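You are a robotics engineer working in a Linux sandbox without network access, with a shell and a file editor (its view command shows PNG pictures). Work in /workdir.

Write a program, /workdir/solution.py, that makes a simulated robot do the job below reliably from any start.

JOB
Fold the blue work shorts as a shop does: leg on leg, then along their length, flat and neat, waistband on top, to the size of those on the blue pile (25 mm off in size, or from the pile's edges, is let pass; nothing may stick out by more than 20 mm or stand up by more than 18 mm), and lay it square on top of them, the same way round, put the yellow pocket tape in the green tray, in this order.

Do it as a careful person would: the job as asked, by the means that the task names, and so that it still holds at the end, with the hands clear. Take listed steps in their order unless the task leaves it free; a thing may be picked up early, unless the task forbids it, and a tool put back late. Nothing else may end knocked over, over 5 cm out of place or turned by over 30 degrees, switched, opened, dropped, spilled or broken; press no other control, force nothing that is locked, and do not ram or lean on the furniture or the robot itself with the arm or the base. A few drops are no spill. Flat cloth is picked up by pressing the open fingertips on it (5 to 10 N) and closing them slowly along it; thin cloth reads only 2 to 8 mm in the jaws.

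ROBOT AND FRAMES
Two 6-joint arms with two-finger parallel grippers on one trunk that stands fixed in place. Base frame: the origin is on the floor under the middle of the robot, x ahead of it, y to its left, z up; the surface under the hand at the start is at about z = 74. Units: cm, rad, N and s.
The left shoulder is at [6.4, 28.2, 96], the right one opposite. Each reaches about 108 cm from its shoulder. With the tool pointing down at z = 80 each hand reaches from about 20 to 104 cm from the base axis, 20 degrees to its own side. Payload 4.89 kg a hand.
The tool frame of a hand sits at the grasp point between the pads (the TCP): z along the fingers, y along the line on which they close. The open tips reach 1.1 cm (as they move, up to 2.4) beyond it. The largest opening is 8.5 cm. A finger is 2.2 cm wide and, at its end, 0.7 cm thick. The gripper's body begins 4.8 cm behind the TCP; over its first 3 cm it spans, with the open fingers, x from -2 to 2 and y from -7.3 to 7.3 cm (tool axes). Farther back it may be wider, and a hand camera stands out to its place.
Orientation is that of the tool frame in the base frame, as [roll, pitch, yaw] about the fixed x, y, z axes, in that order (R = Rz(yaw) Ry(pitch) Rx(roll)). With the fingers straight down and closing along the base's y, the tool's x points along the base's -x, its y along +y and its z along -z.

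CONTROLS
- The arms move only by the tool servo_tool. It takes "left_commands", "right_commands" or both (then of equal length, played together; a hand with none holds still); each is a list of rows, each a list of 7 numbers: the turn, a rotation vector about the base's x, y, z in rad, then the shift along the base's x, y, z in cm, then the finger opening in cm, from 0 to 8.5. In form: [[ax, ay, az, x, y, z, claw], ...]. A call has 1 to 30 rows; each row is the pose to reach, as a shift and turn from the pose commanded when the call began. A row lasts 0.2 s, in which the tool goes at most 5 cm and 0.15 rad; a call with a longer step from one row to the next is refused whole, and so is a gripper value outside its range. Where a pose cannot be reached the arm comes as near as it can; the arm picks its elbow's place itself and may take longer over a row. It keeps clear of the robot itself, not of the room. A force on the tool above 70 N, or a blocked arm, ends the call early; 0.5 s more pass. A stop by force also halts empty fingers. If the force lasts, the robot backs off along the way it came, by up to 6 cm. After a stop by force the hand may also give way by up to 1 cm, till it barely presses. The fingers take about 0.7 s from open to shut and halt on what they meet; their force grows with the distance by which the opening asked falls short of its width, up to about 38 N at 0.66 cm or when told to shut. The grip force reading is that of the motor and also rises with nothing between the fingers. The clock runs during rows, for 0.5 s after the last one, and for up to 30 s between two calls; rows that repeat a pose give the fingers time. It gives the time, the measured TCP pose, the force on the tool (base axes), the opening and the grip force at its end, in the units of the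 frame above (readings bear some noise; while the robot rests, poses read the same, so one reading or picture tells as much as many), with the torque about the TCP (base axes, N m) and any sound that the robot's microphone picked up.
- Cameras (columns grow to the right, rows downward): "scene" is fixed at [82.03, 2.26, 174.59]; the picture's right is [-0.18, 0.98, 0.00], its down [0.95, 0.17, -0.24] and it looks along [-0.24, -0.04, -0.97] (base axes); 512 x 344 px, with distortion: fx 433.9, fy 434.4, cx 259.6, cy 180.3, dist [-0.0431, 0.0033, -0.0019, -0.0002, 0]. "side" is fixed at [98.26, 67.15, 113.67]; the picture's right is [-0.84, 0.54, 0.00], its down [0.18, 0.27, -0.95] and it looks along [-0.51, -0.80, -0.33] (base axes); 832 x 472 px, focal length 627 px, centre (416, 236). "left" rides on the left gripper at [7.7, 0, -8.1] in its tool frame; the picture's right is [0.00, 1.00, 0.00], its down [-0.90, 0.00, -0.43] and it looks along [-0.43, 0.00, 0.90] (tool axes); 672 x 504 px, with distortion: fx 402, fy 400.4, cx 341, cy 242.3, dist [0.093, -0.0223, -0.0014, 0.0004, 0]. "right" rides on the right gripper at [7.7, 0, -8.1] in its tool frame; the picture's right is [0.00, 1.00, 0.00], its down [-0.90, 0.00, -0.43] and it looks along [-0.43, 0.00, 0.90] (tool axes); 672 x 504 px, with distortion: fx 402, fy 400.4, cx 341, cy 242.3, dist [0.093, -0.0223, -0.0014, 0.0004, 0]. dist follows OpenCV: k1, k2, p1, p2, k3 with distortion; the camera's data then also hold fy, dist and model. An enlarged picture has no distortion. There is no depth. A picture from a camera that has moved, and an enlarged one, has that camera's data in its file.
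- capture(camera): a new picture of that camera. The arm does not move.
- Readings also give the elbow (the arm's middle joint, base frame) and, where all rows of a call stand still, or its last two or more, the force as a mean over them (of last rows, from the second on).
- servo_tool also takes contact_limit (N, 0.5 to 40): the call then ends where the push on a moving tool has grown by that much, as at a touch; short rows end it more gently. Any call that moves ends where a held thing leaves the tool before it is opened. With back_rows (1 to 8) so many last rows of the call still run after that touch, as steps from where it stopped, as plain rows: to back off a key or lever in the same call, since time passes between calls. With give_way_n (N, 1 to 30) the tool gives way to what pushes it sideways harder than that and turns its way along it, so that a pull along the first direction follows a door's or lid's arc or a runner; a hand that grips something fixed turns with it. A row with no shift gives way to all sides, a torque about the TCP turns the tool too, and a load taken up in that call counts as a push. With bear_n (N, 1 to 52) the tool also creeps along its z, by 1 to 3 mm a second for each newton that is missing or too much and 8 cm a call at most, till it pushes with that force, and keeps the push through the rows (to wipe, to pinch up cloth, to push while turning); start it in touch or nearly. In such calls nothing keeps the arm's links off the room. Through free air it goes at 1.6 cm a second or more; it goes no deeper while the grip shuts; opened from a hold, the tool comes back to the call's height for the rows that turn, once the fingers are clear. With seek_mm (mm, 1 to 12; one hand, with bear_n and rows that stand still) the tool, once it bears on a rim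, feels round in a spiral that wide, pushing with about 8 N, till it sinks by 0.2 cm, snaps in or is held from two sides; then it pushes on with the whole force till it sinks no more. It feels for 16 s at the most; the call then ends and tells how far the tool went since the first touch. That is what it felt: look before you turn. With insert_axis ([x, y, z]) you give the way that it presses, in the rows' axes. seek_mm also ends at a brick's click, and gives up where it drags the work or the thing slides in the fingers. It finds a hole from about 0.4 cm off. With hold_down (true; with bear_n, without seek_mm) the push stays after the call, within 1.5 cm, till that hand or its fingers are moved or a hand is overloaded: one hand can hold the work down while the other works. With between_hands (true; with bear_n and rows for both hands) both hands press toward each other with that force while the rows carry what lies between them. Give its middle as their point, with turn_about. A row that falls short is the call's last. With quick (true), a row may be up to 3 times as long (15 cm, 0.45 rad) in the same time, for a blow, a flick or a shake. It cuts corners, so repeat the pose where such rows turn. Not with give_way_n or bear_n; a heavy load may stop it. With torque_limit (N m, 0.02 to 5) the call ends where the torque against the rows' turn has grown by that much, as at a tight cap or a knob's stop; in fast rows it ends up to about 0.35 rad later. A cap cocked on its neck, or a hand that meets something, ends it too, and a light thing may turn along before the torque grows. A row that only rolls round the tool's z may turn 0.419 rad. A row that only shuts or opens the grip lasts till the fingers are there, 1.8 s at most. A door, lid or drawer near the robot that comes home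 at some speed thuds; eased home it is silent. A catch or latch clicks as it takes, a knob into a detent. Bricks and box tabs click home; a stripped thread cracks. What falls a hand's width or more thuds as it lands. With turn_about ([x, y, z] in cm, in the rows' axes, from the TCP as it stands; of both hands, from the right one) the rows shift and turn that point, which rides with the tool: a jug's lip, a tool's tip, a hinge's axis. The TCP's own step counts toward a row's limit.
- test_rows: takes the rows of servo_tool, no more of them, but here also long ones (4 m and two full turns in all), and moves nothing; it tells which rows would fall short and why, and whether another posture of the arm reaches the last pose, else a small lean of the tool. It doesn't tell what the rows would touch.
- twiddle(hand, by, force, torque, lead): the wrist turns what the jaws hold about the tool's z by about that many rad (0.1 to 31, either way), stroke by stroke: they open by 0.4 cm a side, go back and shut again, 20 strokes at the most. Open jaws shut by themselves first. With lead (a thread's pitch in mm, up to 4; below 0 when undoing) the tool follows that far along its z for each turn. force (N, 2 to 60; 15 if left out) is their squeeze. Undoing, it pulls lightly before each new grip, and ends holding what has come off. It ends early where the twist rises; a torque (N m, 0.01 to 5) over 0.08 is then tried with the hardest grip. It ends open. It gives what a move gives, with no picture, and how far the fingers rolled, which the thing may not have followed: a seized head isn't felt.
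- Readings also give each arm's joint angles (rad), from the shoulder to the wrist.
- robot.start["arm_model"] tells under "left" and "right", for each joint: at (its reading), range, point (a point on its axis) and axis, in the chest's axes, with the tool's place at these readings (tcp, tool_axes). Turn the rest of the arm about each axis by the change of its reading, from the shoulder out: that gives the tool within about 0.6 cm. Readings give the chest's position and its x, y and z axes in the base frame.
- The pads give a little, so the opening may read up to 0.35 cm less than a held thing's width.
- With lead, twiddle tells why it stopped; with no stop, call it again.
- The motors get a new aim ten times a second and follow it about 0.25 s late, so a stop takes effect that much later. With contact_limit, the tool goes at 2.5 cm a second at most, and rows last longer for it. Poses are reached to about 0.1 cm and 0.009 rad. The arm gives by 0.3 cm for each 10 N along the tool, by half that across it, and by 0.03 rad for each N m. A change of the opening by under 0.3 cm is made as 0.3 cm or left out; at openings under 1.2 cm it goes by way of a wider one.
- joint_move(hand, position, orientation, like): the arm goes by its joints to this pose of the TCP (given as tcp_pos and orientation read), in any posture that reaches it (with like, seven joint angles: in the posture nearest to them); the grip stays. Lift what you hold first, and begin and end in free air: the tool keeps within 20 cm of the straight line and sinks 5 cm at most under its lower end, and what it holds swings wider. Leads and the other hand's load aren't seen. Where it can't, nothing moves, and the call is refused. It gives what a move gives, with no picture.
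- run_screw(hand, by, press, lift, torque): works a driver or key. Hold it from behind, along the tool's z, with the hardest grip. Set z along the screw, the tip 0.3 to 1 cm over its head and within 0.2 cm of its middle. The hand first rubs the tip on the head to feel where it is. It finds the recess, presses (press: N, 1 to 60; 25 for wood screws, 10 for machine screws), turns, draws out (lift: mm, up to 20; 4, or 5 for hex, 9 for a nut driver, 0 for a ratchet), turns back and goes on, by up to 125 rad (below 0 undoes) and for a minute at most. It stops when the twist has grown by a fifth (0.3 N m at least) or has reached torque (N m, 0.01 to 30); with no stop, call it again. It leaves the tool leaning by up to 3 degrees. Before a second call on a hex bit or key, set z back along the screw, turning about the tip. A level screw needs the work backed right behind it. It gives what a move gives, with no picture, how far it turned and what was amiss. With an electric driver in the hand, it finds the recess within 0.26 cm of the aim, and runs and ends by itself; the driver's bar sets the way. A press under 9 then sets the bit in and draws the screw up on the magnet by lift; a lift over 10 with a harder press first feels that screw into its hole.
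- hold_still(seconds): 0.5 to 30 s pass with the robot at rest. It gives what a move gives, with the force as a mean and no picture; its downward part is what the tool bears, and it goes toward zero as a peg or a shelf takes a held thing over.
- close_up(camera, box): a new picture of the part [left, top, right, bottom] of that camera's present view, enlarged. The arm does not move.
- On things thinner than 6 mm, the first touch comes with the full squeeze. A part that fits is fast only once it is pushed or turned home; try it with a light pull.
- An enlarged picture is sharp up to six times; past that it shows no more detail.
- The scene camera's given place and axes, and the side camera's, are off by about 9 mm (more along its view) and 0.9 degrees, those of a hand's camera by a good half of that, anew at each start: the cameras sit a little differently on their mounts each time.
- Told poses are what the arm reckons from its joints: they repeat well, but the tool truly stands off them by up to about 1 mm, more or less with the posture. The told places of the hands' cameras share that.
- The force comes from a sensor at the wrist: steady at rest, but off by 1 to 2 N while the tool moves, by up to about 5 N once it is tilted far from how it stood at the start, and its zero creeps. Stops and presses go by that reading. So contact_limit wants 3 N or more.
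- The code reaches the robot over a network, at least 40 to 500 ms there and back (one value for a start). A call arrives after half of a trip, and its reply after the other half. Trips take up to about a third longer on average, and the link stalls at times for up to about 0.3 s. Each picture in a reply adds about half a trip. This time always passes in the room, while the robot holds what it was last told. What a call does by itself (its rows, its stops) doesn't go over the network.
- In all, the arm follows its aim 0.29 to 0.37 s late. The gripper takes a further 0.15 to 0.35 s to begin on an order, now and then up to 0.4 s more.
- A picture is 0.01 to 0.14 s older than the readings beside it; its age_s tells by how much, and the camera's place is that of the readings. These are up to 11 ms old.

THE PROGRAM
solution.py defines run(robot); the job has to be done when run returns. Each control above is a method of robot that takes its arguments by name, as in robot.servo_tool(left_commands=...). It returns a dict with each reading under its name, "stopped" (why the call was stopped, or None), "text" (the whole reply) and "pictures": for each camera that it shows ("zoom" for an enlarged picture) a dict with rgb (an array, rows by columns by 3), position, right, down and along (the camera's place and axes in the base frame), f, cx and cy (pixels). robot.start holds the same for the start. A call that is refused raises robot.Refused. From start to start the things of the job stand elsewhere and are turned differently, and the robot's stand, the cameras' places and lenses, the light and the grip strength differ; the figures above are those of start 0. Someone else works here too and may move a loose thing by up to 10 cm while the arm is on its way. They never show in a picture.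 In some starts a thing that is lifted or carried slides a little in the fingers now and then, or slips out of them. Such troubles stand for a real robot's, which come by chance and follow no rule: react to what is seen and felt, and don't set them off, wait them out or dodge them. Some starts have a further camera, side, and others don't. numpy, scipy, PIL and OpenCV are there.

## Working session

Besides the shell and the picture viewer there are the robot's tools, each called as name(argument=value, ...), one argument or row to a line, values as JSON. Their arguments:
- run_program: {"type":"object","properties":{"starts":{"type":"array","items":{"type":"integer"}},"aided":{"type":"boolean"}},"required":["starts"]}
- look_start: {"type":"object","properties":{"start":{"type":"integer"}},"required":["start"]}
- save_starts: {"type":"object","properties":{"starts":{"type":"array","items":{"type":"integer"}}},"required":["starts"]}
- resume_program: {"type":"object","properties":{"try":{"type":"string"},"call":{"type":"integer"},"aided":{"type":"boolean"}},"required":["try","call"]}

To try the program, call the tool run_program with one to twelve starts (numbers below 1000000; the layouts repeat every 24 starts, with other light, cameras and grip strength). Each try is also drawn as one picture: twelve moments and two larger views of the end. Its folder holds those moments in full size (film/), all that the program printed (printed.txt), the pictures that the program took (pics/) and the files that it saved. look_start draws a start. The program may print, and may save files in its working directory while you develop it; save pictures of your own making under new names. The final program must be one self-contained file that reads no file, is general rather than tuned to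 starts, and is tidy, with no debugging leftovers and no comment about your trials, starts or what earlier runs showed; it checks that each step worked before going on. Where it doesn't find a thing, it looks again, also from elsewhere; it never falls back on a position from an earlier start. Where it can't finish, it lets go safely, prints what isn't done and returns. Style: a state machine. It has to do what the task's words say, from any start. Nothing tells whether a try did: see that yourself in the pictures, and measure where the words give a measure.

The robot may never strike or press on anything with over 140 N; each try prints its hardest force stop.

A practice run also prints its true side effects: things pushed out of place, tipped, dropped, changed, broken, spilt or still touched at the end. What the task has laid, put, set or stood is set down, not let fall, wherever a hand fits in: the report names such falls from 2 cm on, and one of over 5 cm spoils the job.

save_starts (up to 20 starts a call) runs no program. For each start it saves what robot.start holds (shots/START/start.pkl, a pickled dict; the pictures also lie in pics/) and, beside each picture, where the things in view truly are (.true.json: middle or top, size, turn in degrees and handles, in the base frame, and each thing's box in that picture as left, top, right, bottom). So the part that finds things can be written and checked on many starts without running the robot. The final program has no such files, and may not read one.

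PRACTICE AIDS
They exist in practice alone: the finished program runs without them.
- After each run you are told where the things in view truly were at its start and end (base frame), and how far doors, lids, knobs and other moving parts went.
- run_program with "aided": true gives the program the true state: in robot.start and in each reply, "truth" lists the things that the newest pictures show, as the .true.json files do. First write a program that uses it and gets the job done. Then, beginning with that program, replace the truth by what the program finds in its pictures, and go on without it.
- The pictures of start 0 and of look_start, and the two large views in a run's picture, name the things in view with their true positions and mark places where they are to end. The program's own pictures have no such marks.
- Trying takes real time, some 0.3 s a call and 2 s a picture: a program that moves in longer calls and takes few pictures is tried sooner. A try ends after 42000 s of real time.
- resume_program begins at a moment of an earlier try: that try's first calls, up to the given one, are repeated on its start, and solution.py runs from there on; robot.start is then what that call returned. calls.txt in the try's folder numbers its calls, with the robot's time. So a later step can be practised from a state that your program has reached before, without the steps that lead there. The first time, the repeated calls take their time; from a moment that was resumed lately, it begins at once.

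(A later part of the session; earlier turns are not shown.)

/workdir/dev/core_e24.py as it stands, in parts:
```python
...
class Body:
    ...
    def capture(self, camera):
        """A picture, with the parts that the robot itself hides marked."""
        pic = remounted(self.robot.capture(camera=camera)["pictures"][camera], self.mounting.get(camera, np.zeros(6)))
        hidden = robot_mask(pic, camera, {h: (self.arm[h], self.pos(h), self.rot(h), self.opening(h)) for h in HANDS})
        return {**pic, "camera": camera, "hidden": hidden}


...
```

```bash
cd /workdir/dev; cmp ../solution.py final_v2.py && echo same; cat > res/029.txt <<'E'
362 91.9 -20.1 78.2 [[103.6, -34.5, 78.5], [105.1, -30.9, 77.5], [105.1, -23.5, 79.7], [106.8, -21.5, 77.8]] [103.0, -5.7, 78.8] 93.5 -22.3 -74
366 56.2 -31.5 78.1 [[67.1, -47.9, 78.2], [67.0, -40.9, 78.4], [69.0, -36.1, 79.4], [71.5, -32.7, 77.5]] [69.0, -18.4, 78.5] 58.2 -33.8 -79
361 86.3 -38.6 78.2 [[89.7, -54.9, 78.9], [90.4, -54.3, 77.4], [98.6, -47.0, 78.9], [100.3, -46.1, 77.6]] [102.9, -28.9, 77.7] 87.7 -41.4 -101
371 63.8 -41.0 78.1 [[72.6, -55.9, 78.3], [71.3, -56.5, 77.4], [78.5, -45.1, 79.4], [79.8, -43.6, 77.8]] [76.5, -26.5, 78.7] 65.4 -42.7 -85
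379 83.8 -34.1 78.1 [[86.8, -52.5, 77.6], [85.7, -50.9, 78.4], [97.2, -42.4, 77.7], [95.1, -43.3, 78.8]] [101.1, -25.2, 79.7] 85.0 -36.7 -106
374 93.0 -22.1 78.2 [[100.9, -37.9, 79.6], [100.9, -38.4, 78.4], [106.7, -27.5, 78.8], [106.9, -27.5, 77.7]] [107.0, -11.6, 78.1] 94.9 -23.6 -87
E
python3 judge.py 029
```

```text
same
362 H0 [19.9 30. ] z78.5 H1 [22.4 27. ] z77.5 W1 [24.4 19.9] z79.7 W0 [26.6 18.4] z77.8 C [27.3  2.2] z78.8 mid [12.7 12.9] 78.2
366 H0 [19.6 31. ] z78.2 H1 [20.9 24.1] z78.4 W1 [23.8 19.8] z79.4 W0 [26.9 17. ] z77.5 C [27.1  2.4] z78.5 mid [12.1 12.9] 78.1
361 H0 [18.1 28.4] z78.9 H1 [18.7 27.6] z77.4 W1 [25.4 18.9] z78.9 W0 [26.9 17.7] z77.6 C [26.1  0.3] z77.7 mid [11.7 13. ] 78.2
371 H0 [19.6 29.3] z78.3 H1 [18.3 29.8] z77.4 W1 [26.4 19. ] z79.4 W0 [27.9 17.7] z77.8 C [26.1  0.3] z78.7 mid [12.2 13.7] 78.1
379 H0 [19.7 30.2] z77.6 H1 [18.2 29. ] z78.4 W1 [26.9 17.6] z77.7 W0 [25.1 19.1] z78.8 C [25.9  0. ] z79.7 mid [11.7 13.3] 78.1
374 H0 [18.8 30.1] z79.6 H1 [18.8 30.6] z78.4 W1 [25.2 20. ] z78.8 W0 [25.4 20. ] z77.7 C [26.3  4.1] z78.1 mid [11.8 13.9] 78.2
```

View /tmp/a.png

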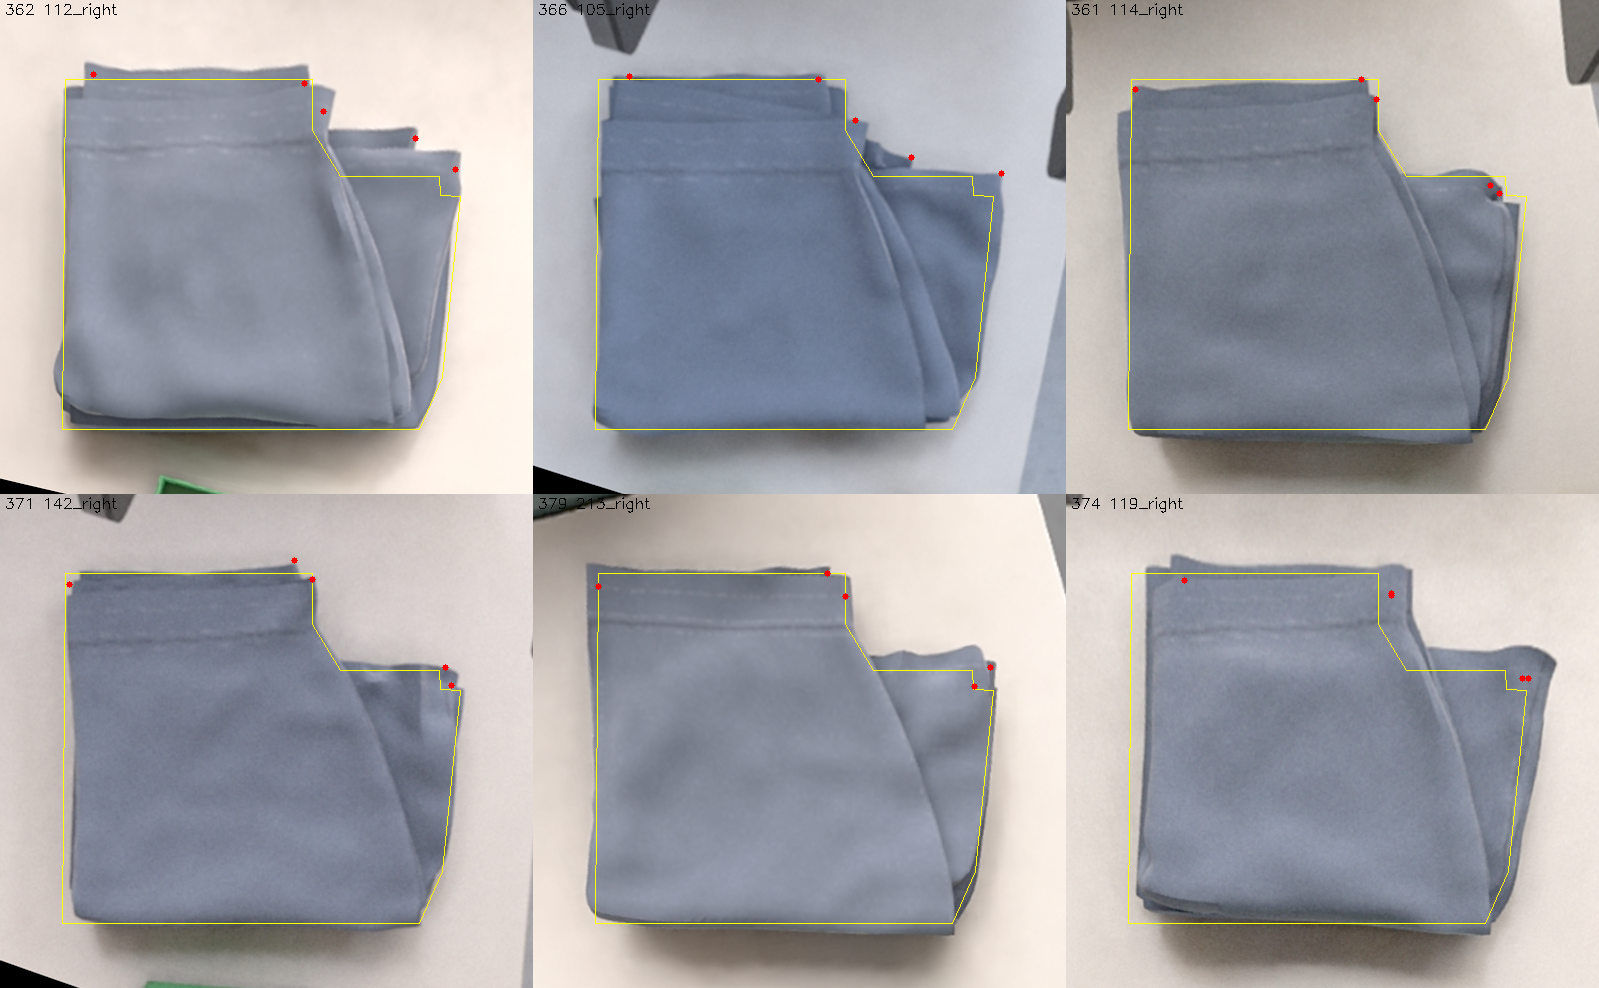

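```bash
cd /workdir/runs; for d in 029* 024*; do echo $d $(date -u -r $d/solution.py +%H:%M) $(ls -tr $d/pics | head -1 | xargs -I{} date -u -r $d/pics/{} +%H:%M) $(date -u -r $d/film.png +%H:%M); done; uptime; ps aux --sort=-%cpu | head -4 | cut -c1-150
```

```text
029_start361 07:37 00:00 00:00
029_start362 07:37 00:00 00:00
029_start366 07:37 00:00 00:00
029_start371 07:37 00:00 00:00
029_start374 07:37 00:00 00:00
029_start379 07:37 00:00 00:00
024_start288 19:19 00:00 00:00
024_start295 19:19 00:00 00:00
024_start297 19:19 00:00 00:00
024_start299 19:19 00:00 00:00
024_start302 19:19 00:00 00:00
024_start307 19:19 00:00 00:00
 12:36:18 up 1 day,  5:43,  0 users,  load average: 0.45, 0.16, 0.05
USER       PID %CPU %MEM    VSZ   RSS TTY      STAT START   TIME COMMAND
agent    10868 33.3  0.1   7112  4224 ?        R    12:36   0:00 ps aux --sort=-%cpu
agent    10780  5.7  0.0   5696  2940 ?        S    12:36   0:00 bash /dev/fd/3
```

save_starts(
  starts=[3],
)

```text
shots/3: start.pkl, pics/000_scene.true.json, pics/000_right.true.json, pics/000_left.true.json, pics/000_side.true.json
```

run_program(
  starts=[377,381,378,360,368,376],
)

```text
start 377: the program ran to its end; ended at 263 s after 99 calls; force stops 0; side effects: none; picture: runs/031_start377/film.png
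truly, at the start (base frame, cm): blue work shorts middle [79.1, 6.2, 76.6], its own corners (two of the hem, then the upper outer ends) [[81.0, 14.0, 74.1], [83.8, -3.4, 74.1], [78.5, 7.2, 76.1], [81.4, 8.5, 76.8]], the middle of its top edge [82.4, 13.7, 76.4], 21% lying open; yellow pocket tape middle [65.0, 30.6, 75.4], turned 138.0 degrees; green tray top [55.5, -31.0, 74.4], turned -90.0 degrees; folded blue work shorts middle [76.9, -26.6, 76.4], turned -79.0 degrees; green tray middle [55.5, -31.0, 75.2], turned -90.0 degrees; folded blue work shorts middle [76.3, -26.2, 74.8], turned -82.0 degrees
truly, at the end (base frame, cm): blue work shorts middle [75.0, -24.8, 78.1], its own corners (two of the hem, then the upper outer ends) [[85.5, -38.3, 77.6], [85.0, -40.3, 78.1], [90.5, -28.0, 78.8], [90.2, -26.9, 76.9]], the middle of its top edge [86.8, -9.3, 78.0], 31% lying open; yellow pocket tape middle [55.4, -30.6, 75.8], turned -160.0 degrees; green tray top [55.5, -31.0, 74.4], turned -90.0 degrees; green tray middle [55.5, -31.0, 75.2], turned -90.0 degrees; folded blue work shorts middle [74.8, -26.6, 76.4], turned -81.0 degrees; folded blue work shorts middle [75.6, -26.2, 74.8], turned -82.0 degrees

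start 381: the program ran to its end; ended at 248 s after 105 calls; force stops 0; side effects: none; picture: runs/031_start381/film.png
truly, at the start (base frame, cm): blue work shorts middle [60.2, 0.4, 76.6], its own corners (two of the hem, then the upper outer ends) [[65.4, 6.6, 74.1], [60.0, -10.2, 74.1], [60.1, 1.6, 76.1], [63.2, 1.4, 76.8]], the middle of its top edge [66.5, 5.7, 76.4], 21% lying open; yellow pocket tape middle [41.1, 24.2, 75.4], turned 30.0 degrees; green tray top [40.5, -41.0, 74.4], turned -90.0 degrees; folded blue work shorts middle [69.5, -34.7, 76.4], turned -89.0 degrees; folded blue work shorts middle [68.7, -35.0, 74.8], turned -91.0 degrees; green tray middle [40.5, -41.0, 75.2], turned -90.0 degrees
truly, at the end (base frame, cm): blue work shorts middle [68.3, -32.3, 78.1], its own corners (two of the hem, then the upper outer ends) [[74.9, -49.8, 77.4], [73.6, -49.4, 79.3], [83.7, -34.9, 78.3], [81.9, -38.1, 78.2]], the middle of its top edge [83.0, -19.9, 80.0], 31% lying open; yellow pocket tape middle [40.4, -40.9, 75.8], turned 31.0 degrees; green tray top [40.5, -41.0, 74.4], turned -90.0 degrees; green tray middle [40.5, -41.0, 75.2], turned -90.0 degrees; folded blue work shorts middle [69.5, -34.7, 76.4], turned -89.0 degrees; folded blue work shorts middle [68.7, -35.0, 74.8], turned -91.0 degrees

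start 378: the program ran to its end; ended at 235 s after 98 calls; force stops 0; side effects: none; picture: runs/031_start378/film.png
truly, at the start (base frame, cm): blue work shorts middle [75.4, 16.9, 76.6], its own corners (two of the hem, then the upper outer ends) [[79.0, 24.1, 74.1], [77.8, 6.5, 74.1], [75.1, 18.0, 76.1], [78.1, 18.6, 76.8]], the middle of its top edge [80.3, 23.5, 76.4], 21% lying open; yellow pocket tape middle [76.2, 41.4, 75.4], turned 150.0 degrees; green tray top [60.5, -26.0, 74.4], turned -90.0 degrees; green tray middle [60.5, -26.0, 75.2], turned -90.0 degrees; folded blue work shorts middle [84.9, -21.9, 76.4], turned -102.0 degrees; folded blue work shorts middle [84.8, -20.9, 74.8], turned -105.0 degrees
truly, at the end (base frame, cm): blue work shorts middle [83.4, -19.6, 78.1], its own corners (two of the hem, then the upper outer ends) [[85.3, -37.8, 78.1], [87.0, -35.7, 78.4], [95.4, -27.9, 78.9], [96.2, -28.7, 77.8]], the middle of its top edge [100.5, -11.6, 77.4], 31% lying open; yellow pocket tape middle [60.3, -25.9, 75.8], turned -161.0 degrees; green tray top [60.5, -26.0, 74.4], turned -90.0 degrees; green tray middle [60.5, -26.0, 75.2], turned -90.0 degrees; folded blue work shorts middle [84.9, -21.9, 76.4], turned -102.0 degrees; folded blue work shorts middle [84.8, -20.9, 74.8], turned -105.0 degrees

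start 360: the program ran to its end; ended at 235 s after 99 calls; force stops 0; side effects: none; picture: runs/031_start360/film.png
truly, at the start (base frame, cm): blue work shorts middle [87.1, 3.3, 76.6], its own corners (two of the hem, then the upper outer ends) [[87.8, 11.3, 74.1], [93.0, -5.5, 74.1], [86.3, 4.2, 76.1], [89.0, 5.9, 76.8]], the middle of its top edge [89.2, 11.2, 76.4], 21% lying open; yellow pocket tape middle [68.9, 24.9, 75.4], turned 175.0 degrees; green tray top [60.5, -36.0, 74.4], turned -90.0 degrees; green tray middle [60.5, -36.0, 75.2], turned -90.0 degrees; folded blue work shorts middle [84.9, -32.7, 76.4], turned -85.0 degrees; folded blue work shorts middle [84.2, -32.6, 74.8], turned -88.0 degrees
truly, at the end (base frame, cm): blue work shorts middle [83.0, -30.6, 78.1], its own corners (two of the hem, then the upper outer ends) [[90.3, -44.8, 78.2], [91.8, -46.6, 78.7], [97.0, -34.8, 79.2], [98.1, -34.3, 77.6]], the middle of its top edge [96.6, -17.1, 77.5], 30% lying open; yellow pocket tape middle [60.3, -35.8, 75.8], turned -155.0 degrees; green tray top [60.5, -36.0, 74.4], turned -90.0 degrees; green tray middle [60.5, -36.0, 75.2], turned -90.0 degrees; folded blue work shorts middle [84.9, -32.7, 76.4], turned -85.0 degrees; folded blue work shorts middle [84.2, -32.6, 74.8], turned -88.0 degrees

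start 368: the program ran to its end; ended at 229 s after 101 calls; force stops 0; side effects: none; picture: runs/031_start368/film.png
truly, at the start (base frame, cm): blue work shorts middle [84.7, -3.9, 76.6], its own corners (two of the hem, then the upper outer ends) [[92.3, -1.2, 74.1], [79.2, -12.9, 74.1], [85.2, -2.8, 76.1], [87.9, -4.5, 76.8]], the middle of its top edge [92.8, -2.5, 76.4], 21% lying open; yellow pocket tape middle [91.8, 33.6, 75.4], turned 160.0 degrees; green tray top [42.1, -15.2, 74.4], turned -135.0 degrees; folded blue work shorts middle [60.2, -34.6, 76.4], turned -127.0 degrees; folded blue work shorts middle [59.9, -33.9, 74.8], turned -129.0 degrees; green tray middle [42.1, -15.2, 75.2], turned -135.0 degrees
truly, at the end (base frame, cm): blue work shorts middle [60.3, -32.6, 78.1], its own corners (two of the hem, then the upper outer ends) [[54.6, -51.4, 77.4], [56.4, -49.9, 77.3], [67.5, -44.9, 79.4], [70.2, -45.1, 77.9]], the middle of its top edge [79.9, -31.0, 78.5], 31% lying open; yellow pocket tape middle [42.2, -14.9, 75.8], turned 161.0 degrees; green tray top [42.1, -15.2, 74.4], turned -135.0 degrees; green tray middle [42.1, -15.2, 75.2], turned -135.0 degrees; folded blue work shorts middle [60.2, -34.6, 76.4], turned -127.0 degrees; folded blue work shorts middle [59.9, -33.9, 74.8], turned -129.0 degrees

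start 376: the program ran to its end; ended at 300 s after 110 calls; force stops 0; side effects: none; picture: runs/031_start376/film.png
truly, at the start (base frame, cm): blue work shorts middle [74.3, 0.9, 76.6], its own corners (two of the hem, then the upper outer ends) [[78.2, 7.9, 74.1], [76.1, -9.6, 74.1], [74.0, 2.0, 76.1], [77.1, 2.5, 76.8]], the middle of its top edge [79.4, 7.2, 76.4], 21% lying open; yellow pocket tape middle [67.5, 37.8, 75.4], turned 29.0 degrees; green tray top [60.5, -41.0, 74.4], turned -90.0 degrees; green tray middle [60.5, -41.0, 75.2], turned -90.0 degrees; folded blue work shorts middle [87.1, -42.6, 76.4], turned -106.0 degrees; folded blue work shorts middle [87.2, -41.4, 74.8], turned -109.0 degrees
truly, at the end (base frame, cm): blue work shorts middle [85.1, -39.0, 78.3], its own corners (two of the hem, then the upper outer ends) [[85.3, -57.3, 78.4], [88.4, -52.9, 78.2], [96.1, -49.0, 78.9], [98.3, -47.4, 77.6]], the middle of its top edge [102.9, -32.3, 78.9], 30% lying open; yellow pocket tape middle [60.5, -41.0, 75.8], turned 29.0 degrees; green tray top [60.5, -41.0, 74.4], turned -90.0 degrees; green tray middle [60.5, -41.0, 75.2], turned -90.0 degrees; folded blue work shorts middle [87.1, -42.6, 76.4], turned -106.0 degrees; folded blue work shorts middle [87.2, -41.4, 74.8], turned -109.0 degrees
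```

```bash
cd /workdir/dev; cat > res/031.txt <<'E'
377 75.0 -24.8 78.1 [[85.5, -38.3, 77.6], [85.0, -40.3, 78.1], [90.5, -28.0, 78.8], [90.2, -26.9, 76.9]] [86.8, -9.3, 78.0] 74.8 -26.6 -81
381 68.3 -32.3 78.1 [[74.9, -49.8, 77.4], [73.6, -49.4, 79.3], [83.7, -34.9, 78.3], [81.9, -38.1, 78.2]] [83.0, -19.9, 80.0] 69.5 -34.7 -89
378 83.4 -19.6 78.1 [[85.3, -37.8, 78.1], [87.0, -35.7, 78.4], [95.4, -27.9, 78.9], [96.2, -28.7, 77.8]] [100.5, -11.6, 77.4] 84.9 -21.9 -102
360 83.0 -30.6 78.1 [[90.3, -44.8, 78.2], [91.8, -46.6, 78.7], [97.0, -34.8, 79.2], [98.1, -34.3, 77.6]] [96.6, -17.1, 77.5] 84.9 -32.7 -85
368 60.3 -32.6 78.1 [[54.6, -51.4, 77.4], [56.4, -49.9, 77.3], [67.5, -44.9, 79.4], [70.2, -45.1, 77.9]] [79.9, -31.0, 78.5] 60.2 -34.6 -127
376 85.1 -39.0 78.3 [[85.3, -57.3, 78.4], [88.4, -52.9, 78.2], [96.1, -49.0, 78.9], [98.3, -47.4, 77.6]] [102.9, -32.3, 78.9] 87.1 -42.6 -106
E
python3 judge.py 031
```

```text
377 H0 [22.3 28.7] z77.6 H1 [21.5 30.6] z78.1 W1 [28.9 19.3] z78.8 W0 [28.8 18.2] z76.9 C [28.2  0.3] z78.0 mid [14.1 13.8] 78.1
381 H0 [18.7 30.7] z77.4 H1 [17.4 30.3] z79.3 W1 [27.8 15.9] z78.3 W0 [25.9 19.1] z78.2 C [27.4  0.9] z80.0 mid [12.4 13.1] 78.1
378 H0 [17.3 31. ] z78.1 H1 [18.5 28.6] z78.4 W1 [25.1 19.2] z78.9 W0 [26.1 19.8] z77.8 C [26.7  2.2] z77.4 mid [11.7 13.6] 78.1
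360 H0 [17.9 28. ] z78.2 H1 [19.3 29.9] z78.7 W1 [25.5 18.6] z79.2 W0 [26.6 18.2] z77.6 C [26.6  1. ] z77.5 mid [11.9 13.2] 78.1
368 H0 [19.2 32.3] z77.4 H1 [19.8 30. ] z77.3 W1 [25.6 19.3] z79.4 W0 [27.9 17.9] z77.9 C [27.2  0.8] z78.5 mid [12.5 13.8] 78.1
376 H0 [15.9 30.1] z78.4 H1 [17.7 25. ] z78.2 W1 [24.  19.2] z78.9 W0 [25.7 17. ] z77.6 C [25.9  1.2] z78.9 mid [10.7 12.6] 78.3
```

View /tmp/a.png

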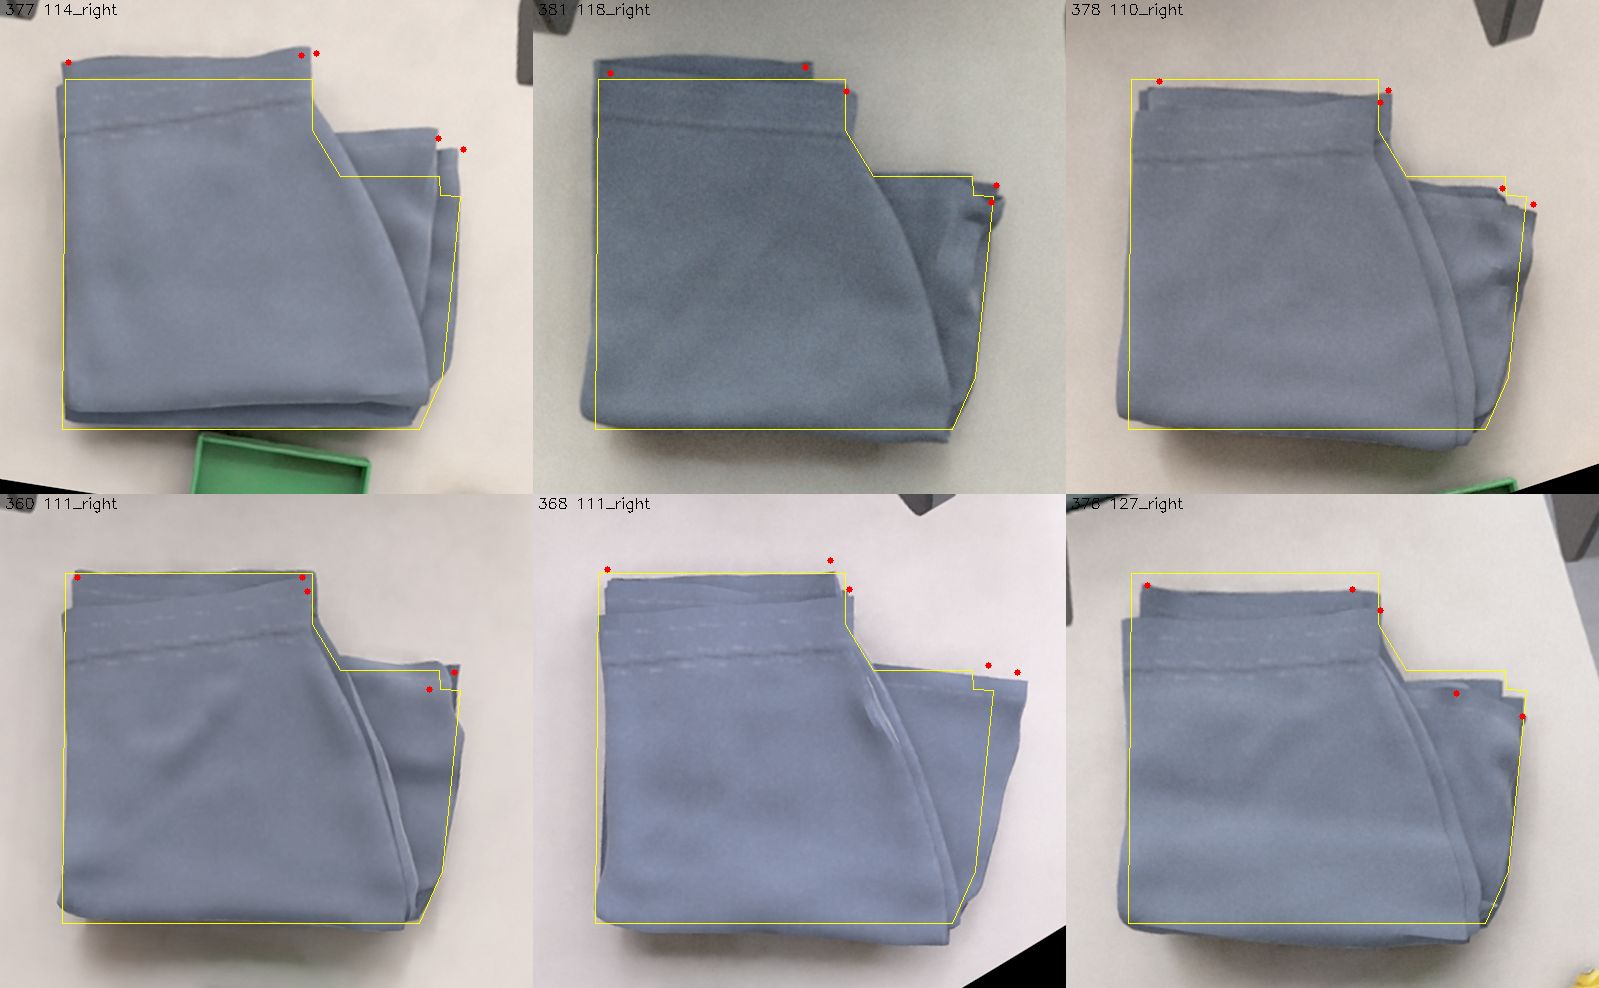

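```bash
cd /workdir; tail -2 runs/031_start381/calls.txt; cat > solution.py <<'E'
def run(robot):
    seen = {}
    for reply in [robot.start] + [robot.capture(camera=c) for c in ("scene", "right")]:
        for t in reply.get("truth") or []:
            seen[t["name"], str(t.get("centre"))] = t
    for t in seen.values():
        if "shorts" in t["name"]:
            print(t)
E
```

```text
104 247.7 s servo_tool
105 247.8 s capture
```

resume_program(
  try="031_start381",
  call=105,
  aided=true,
)

```text
start 381: the program ran to its end; ended at 248 s after 2 calls; force stops 0; side effects: none; picture: runs/032_start381/film.png
truly, at the start (base frame, cm): blue work shorts middle [60.2, 0.4, 76.6], its own corners (two of the hem, then the upper outer ends) [[65.4, 6.6, 74.1], [60.0, -10.2, 74.1], [60.1, 1.6, 76.1], [63.2, 1.4, 76.8]], the middle of its top edge [66.5, 5.7, 76.4], 21% lying open; yellow pocket tape middle [41.1, 24.2, 75.4], turned 30.0 degrees; green tray top [40.5, -41.0, 74.4], turned -90.0 degrees; folded blue work shorts middle [69.5, -34.7, 76.4], turned -89.0 degrees; folded blue work shorts middle [68.7, -35.0, 74.8], turned -91.0 degrees; green tray middle [40.5, -41.0, 75.2], turned -90.0 degrees
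truly, at the end (base frame, cm): blue work shorts middle [68.3, -32.3, 78.1], its own corners (two of the hem, then the upper outer ends) [[74.9, -49.8, 77.4], [73.6, -49.4, 79.3], [83.7, -34.9, 78.3], [81.9, -38.1, 78.2]], the middle of its top edge [83.0, -19.9, 80.0], 31% lying open; yellow pocket tape middle [40.4, -40.9, 75.8], turned 31.0 degrees; green tray top [40.5, -41.0, 74.4], turned -90.0 degrees; green tray middle [40.5, -41.0, 75.2], turned -90.0 degrees; folded blue work shorts middle [69.5, -34.7, 76.4], turned -89.0 degrees; folded blue work shorts middle [68.7, -35.0, 74.8], turned -91.0 degrees
{'name': 'blue work shorts', 'centre': [68.3, -32.3, 78.1], 'corners': [[55.7, -46.2, 78.1], [74.9, -49.8, 77.4], [83.8, -19.1, 78.4], [56.9, -18.3, 77.8]], 'top_z': 80.0, 'own_corners': [[74.9, -49.8, 77.4], [73.6, -49.4, 79.3], [83.7, -34.9, 78.3], [81.9, -38.1, 78.2]], 'lies_open': 0.31, 'neck': [83.0, -19.9, 80.0]}
{'name': 'folded blue work shorts', 'centre': [69.5, -34.7, 76.4], 'size': [31.7, 27.8, 1.6], 'yaw': -89.0, 'tilt': 0, 'foot_top_z': [75.6, 77.2]}
{'name': 'folded blue work shorts', 'centre': [68.7, -35.0, 74.8], 'size': [31.7, 27.8, 1.6], 'yaw': -91.0, 'tilt': 0, 'foot_top_z': [73.7, 75.8]}
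```

```bash
cd /workdir; cp dev/final_v2.py solution.py; cmp solution.py runs/031_start381/solution.py && cmp solution.py runs/029_start362/solution.py && echo "final file restored"; grep -n -i "truth\|open(\|pickle\|start [0-9]\|debug\|TODO" solution.py; wc -l solution.py
```

```text
final file restored
225:        body, todo = self.body, self.rows[1:]
226:        while todo:
227:            rows = {h: np.array([self.command(body.aim[h], row[h]) for row in todo[:30]]) for h in self.hands}
234:            last, todo = todo[count - 1], todo[count:]
1703 solution.py
```

```bash
cd /workdir; cmp solution.py dev/final_v2.py && cmp solution.py runs/031_start377/solution.py && python3 -c "import solution; print('ok', solution.run)"; rm -rf __pycache__; cat runs/029_start*/printed.txt runs/031_start*/printed.txt
```

```text
ok <function run at 0x7f13544b8040>
STOW_TAPE: stopped in row 5 (right hand): the held thing left the tool; the commanded pose is now the measured one
SPREAD: stopped in row 15 (right hand): the held thing left the tool; the commanded pose is now the measured one
PARK_TAPE: stopped in row 5 (right hand): the held thing left the tool; the commanded pose is now the measured one
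CHECK_STACK: the shorts stick out over the pile
STOW_TAPE: the tape is not in the fingers
```

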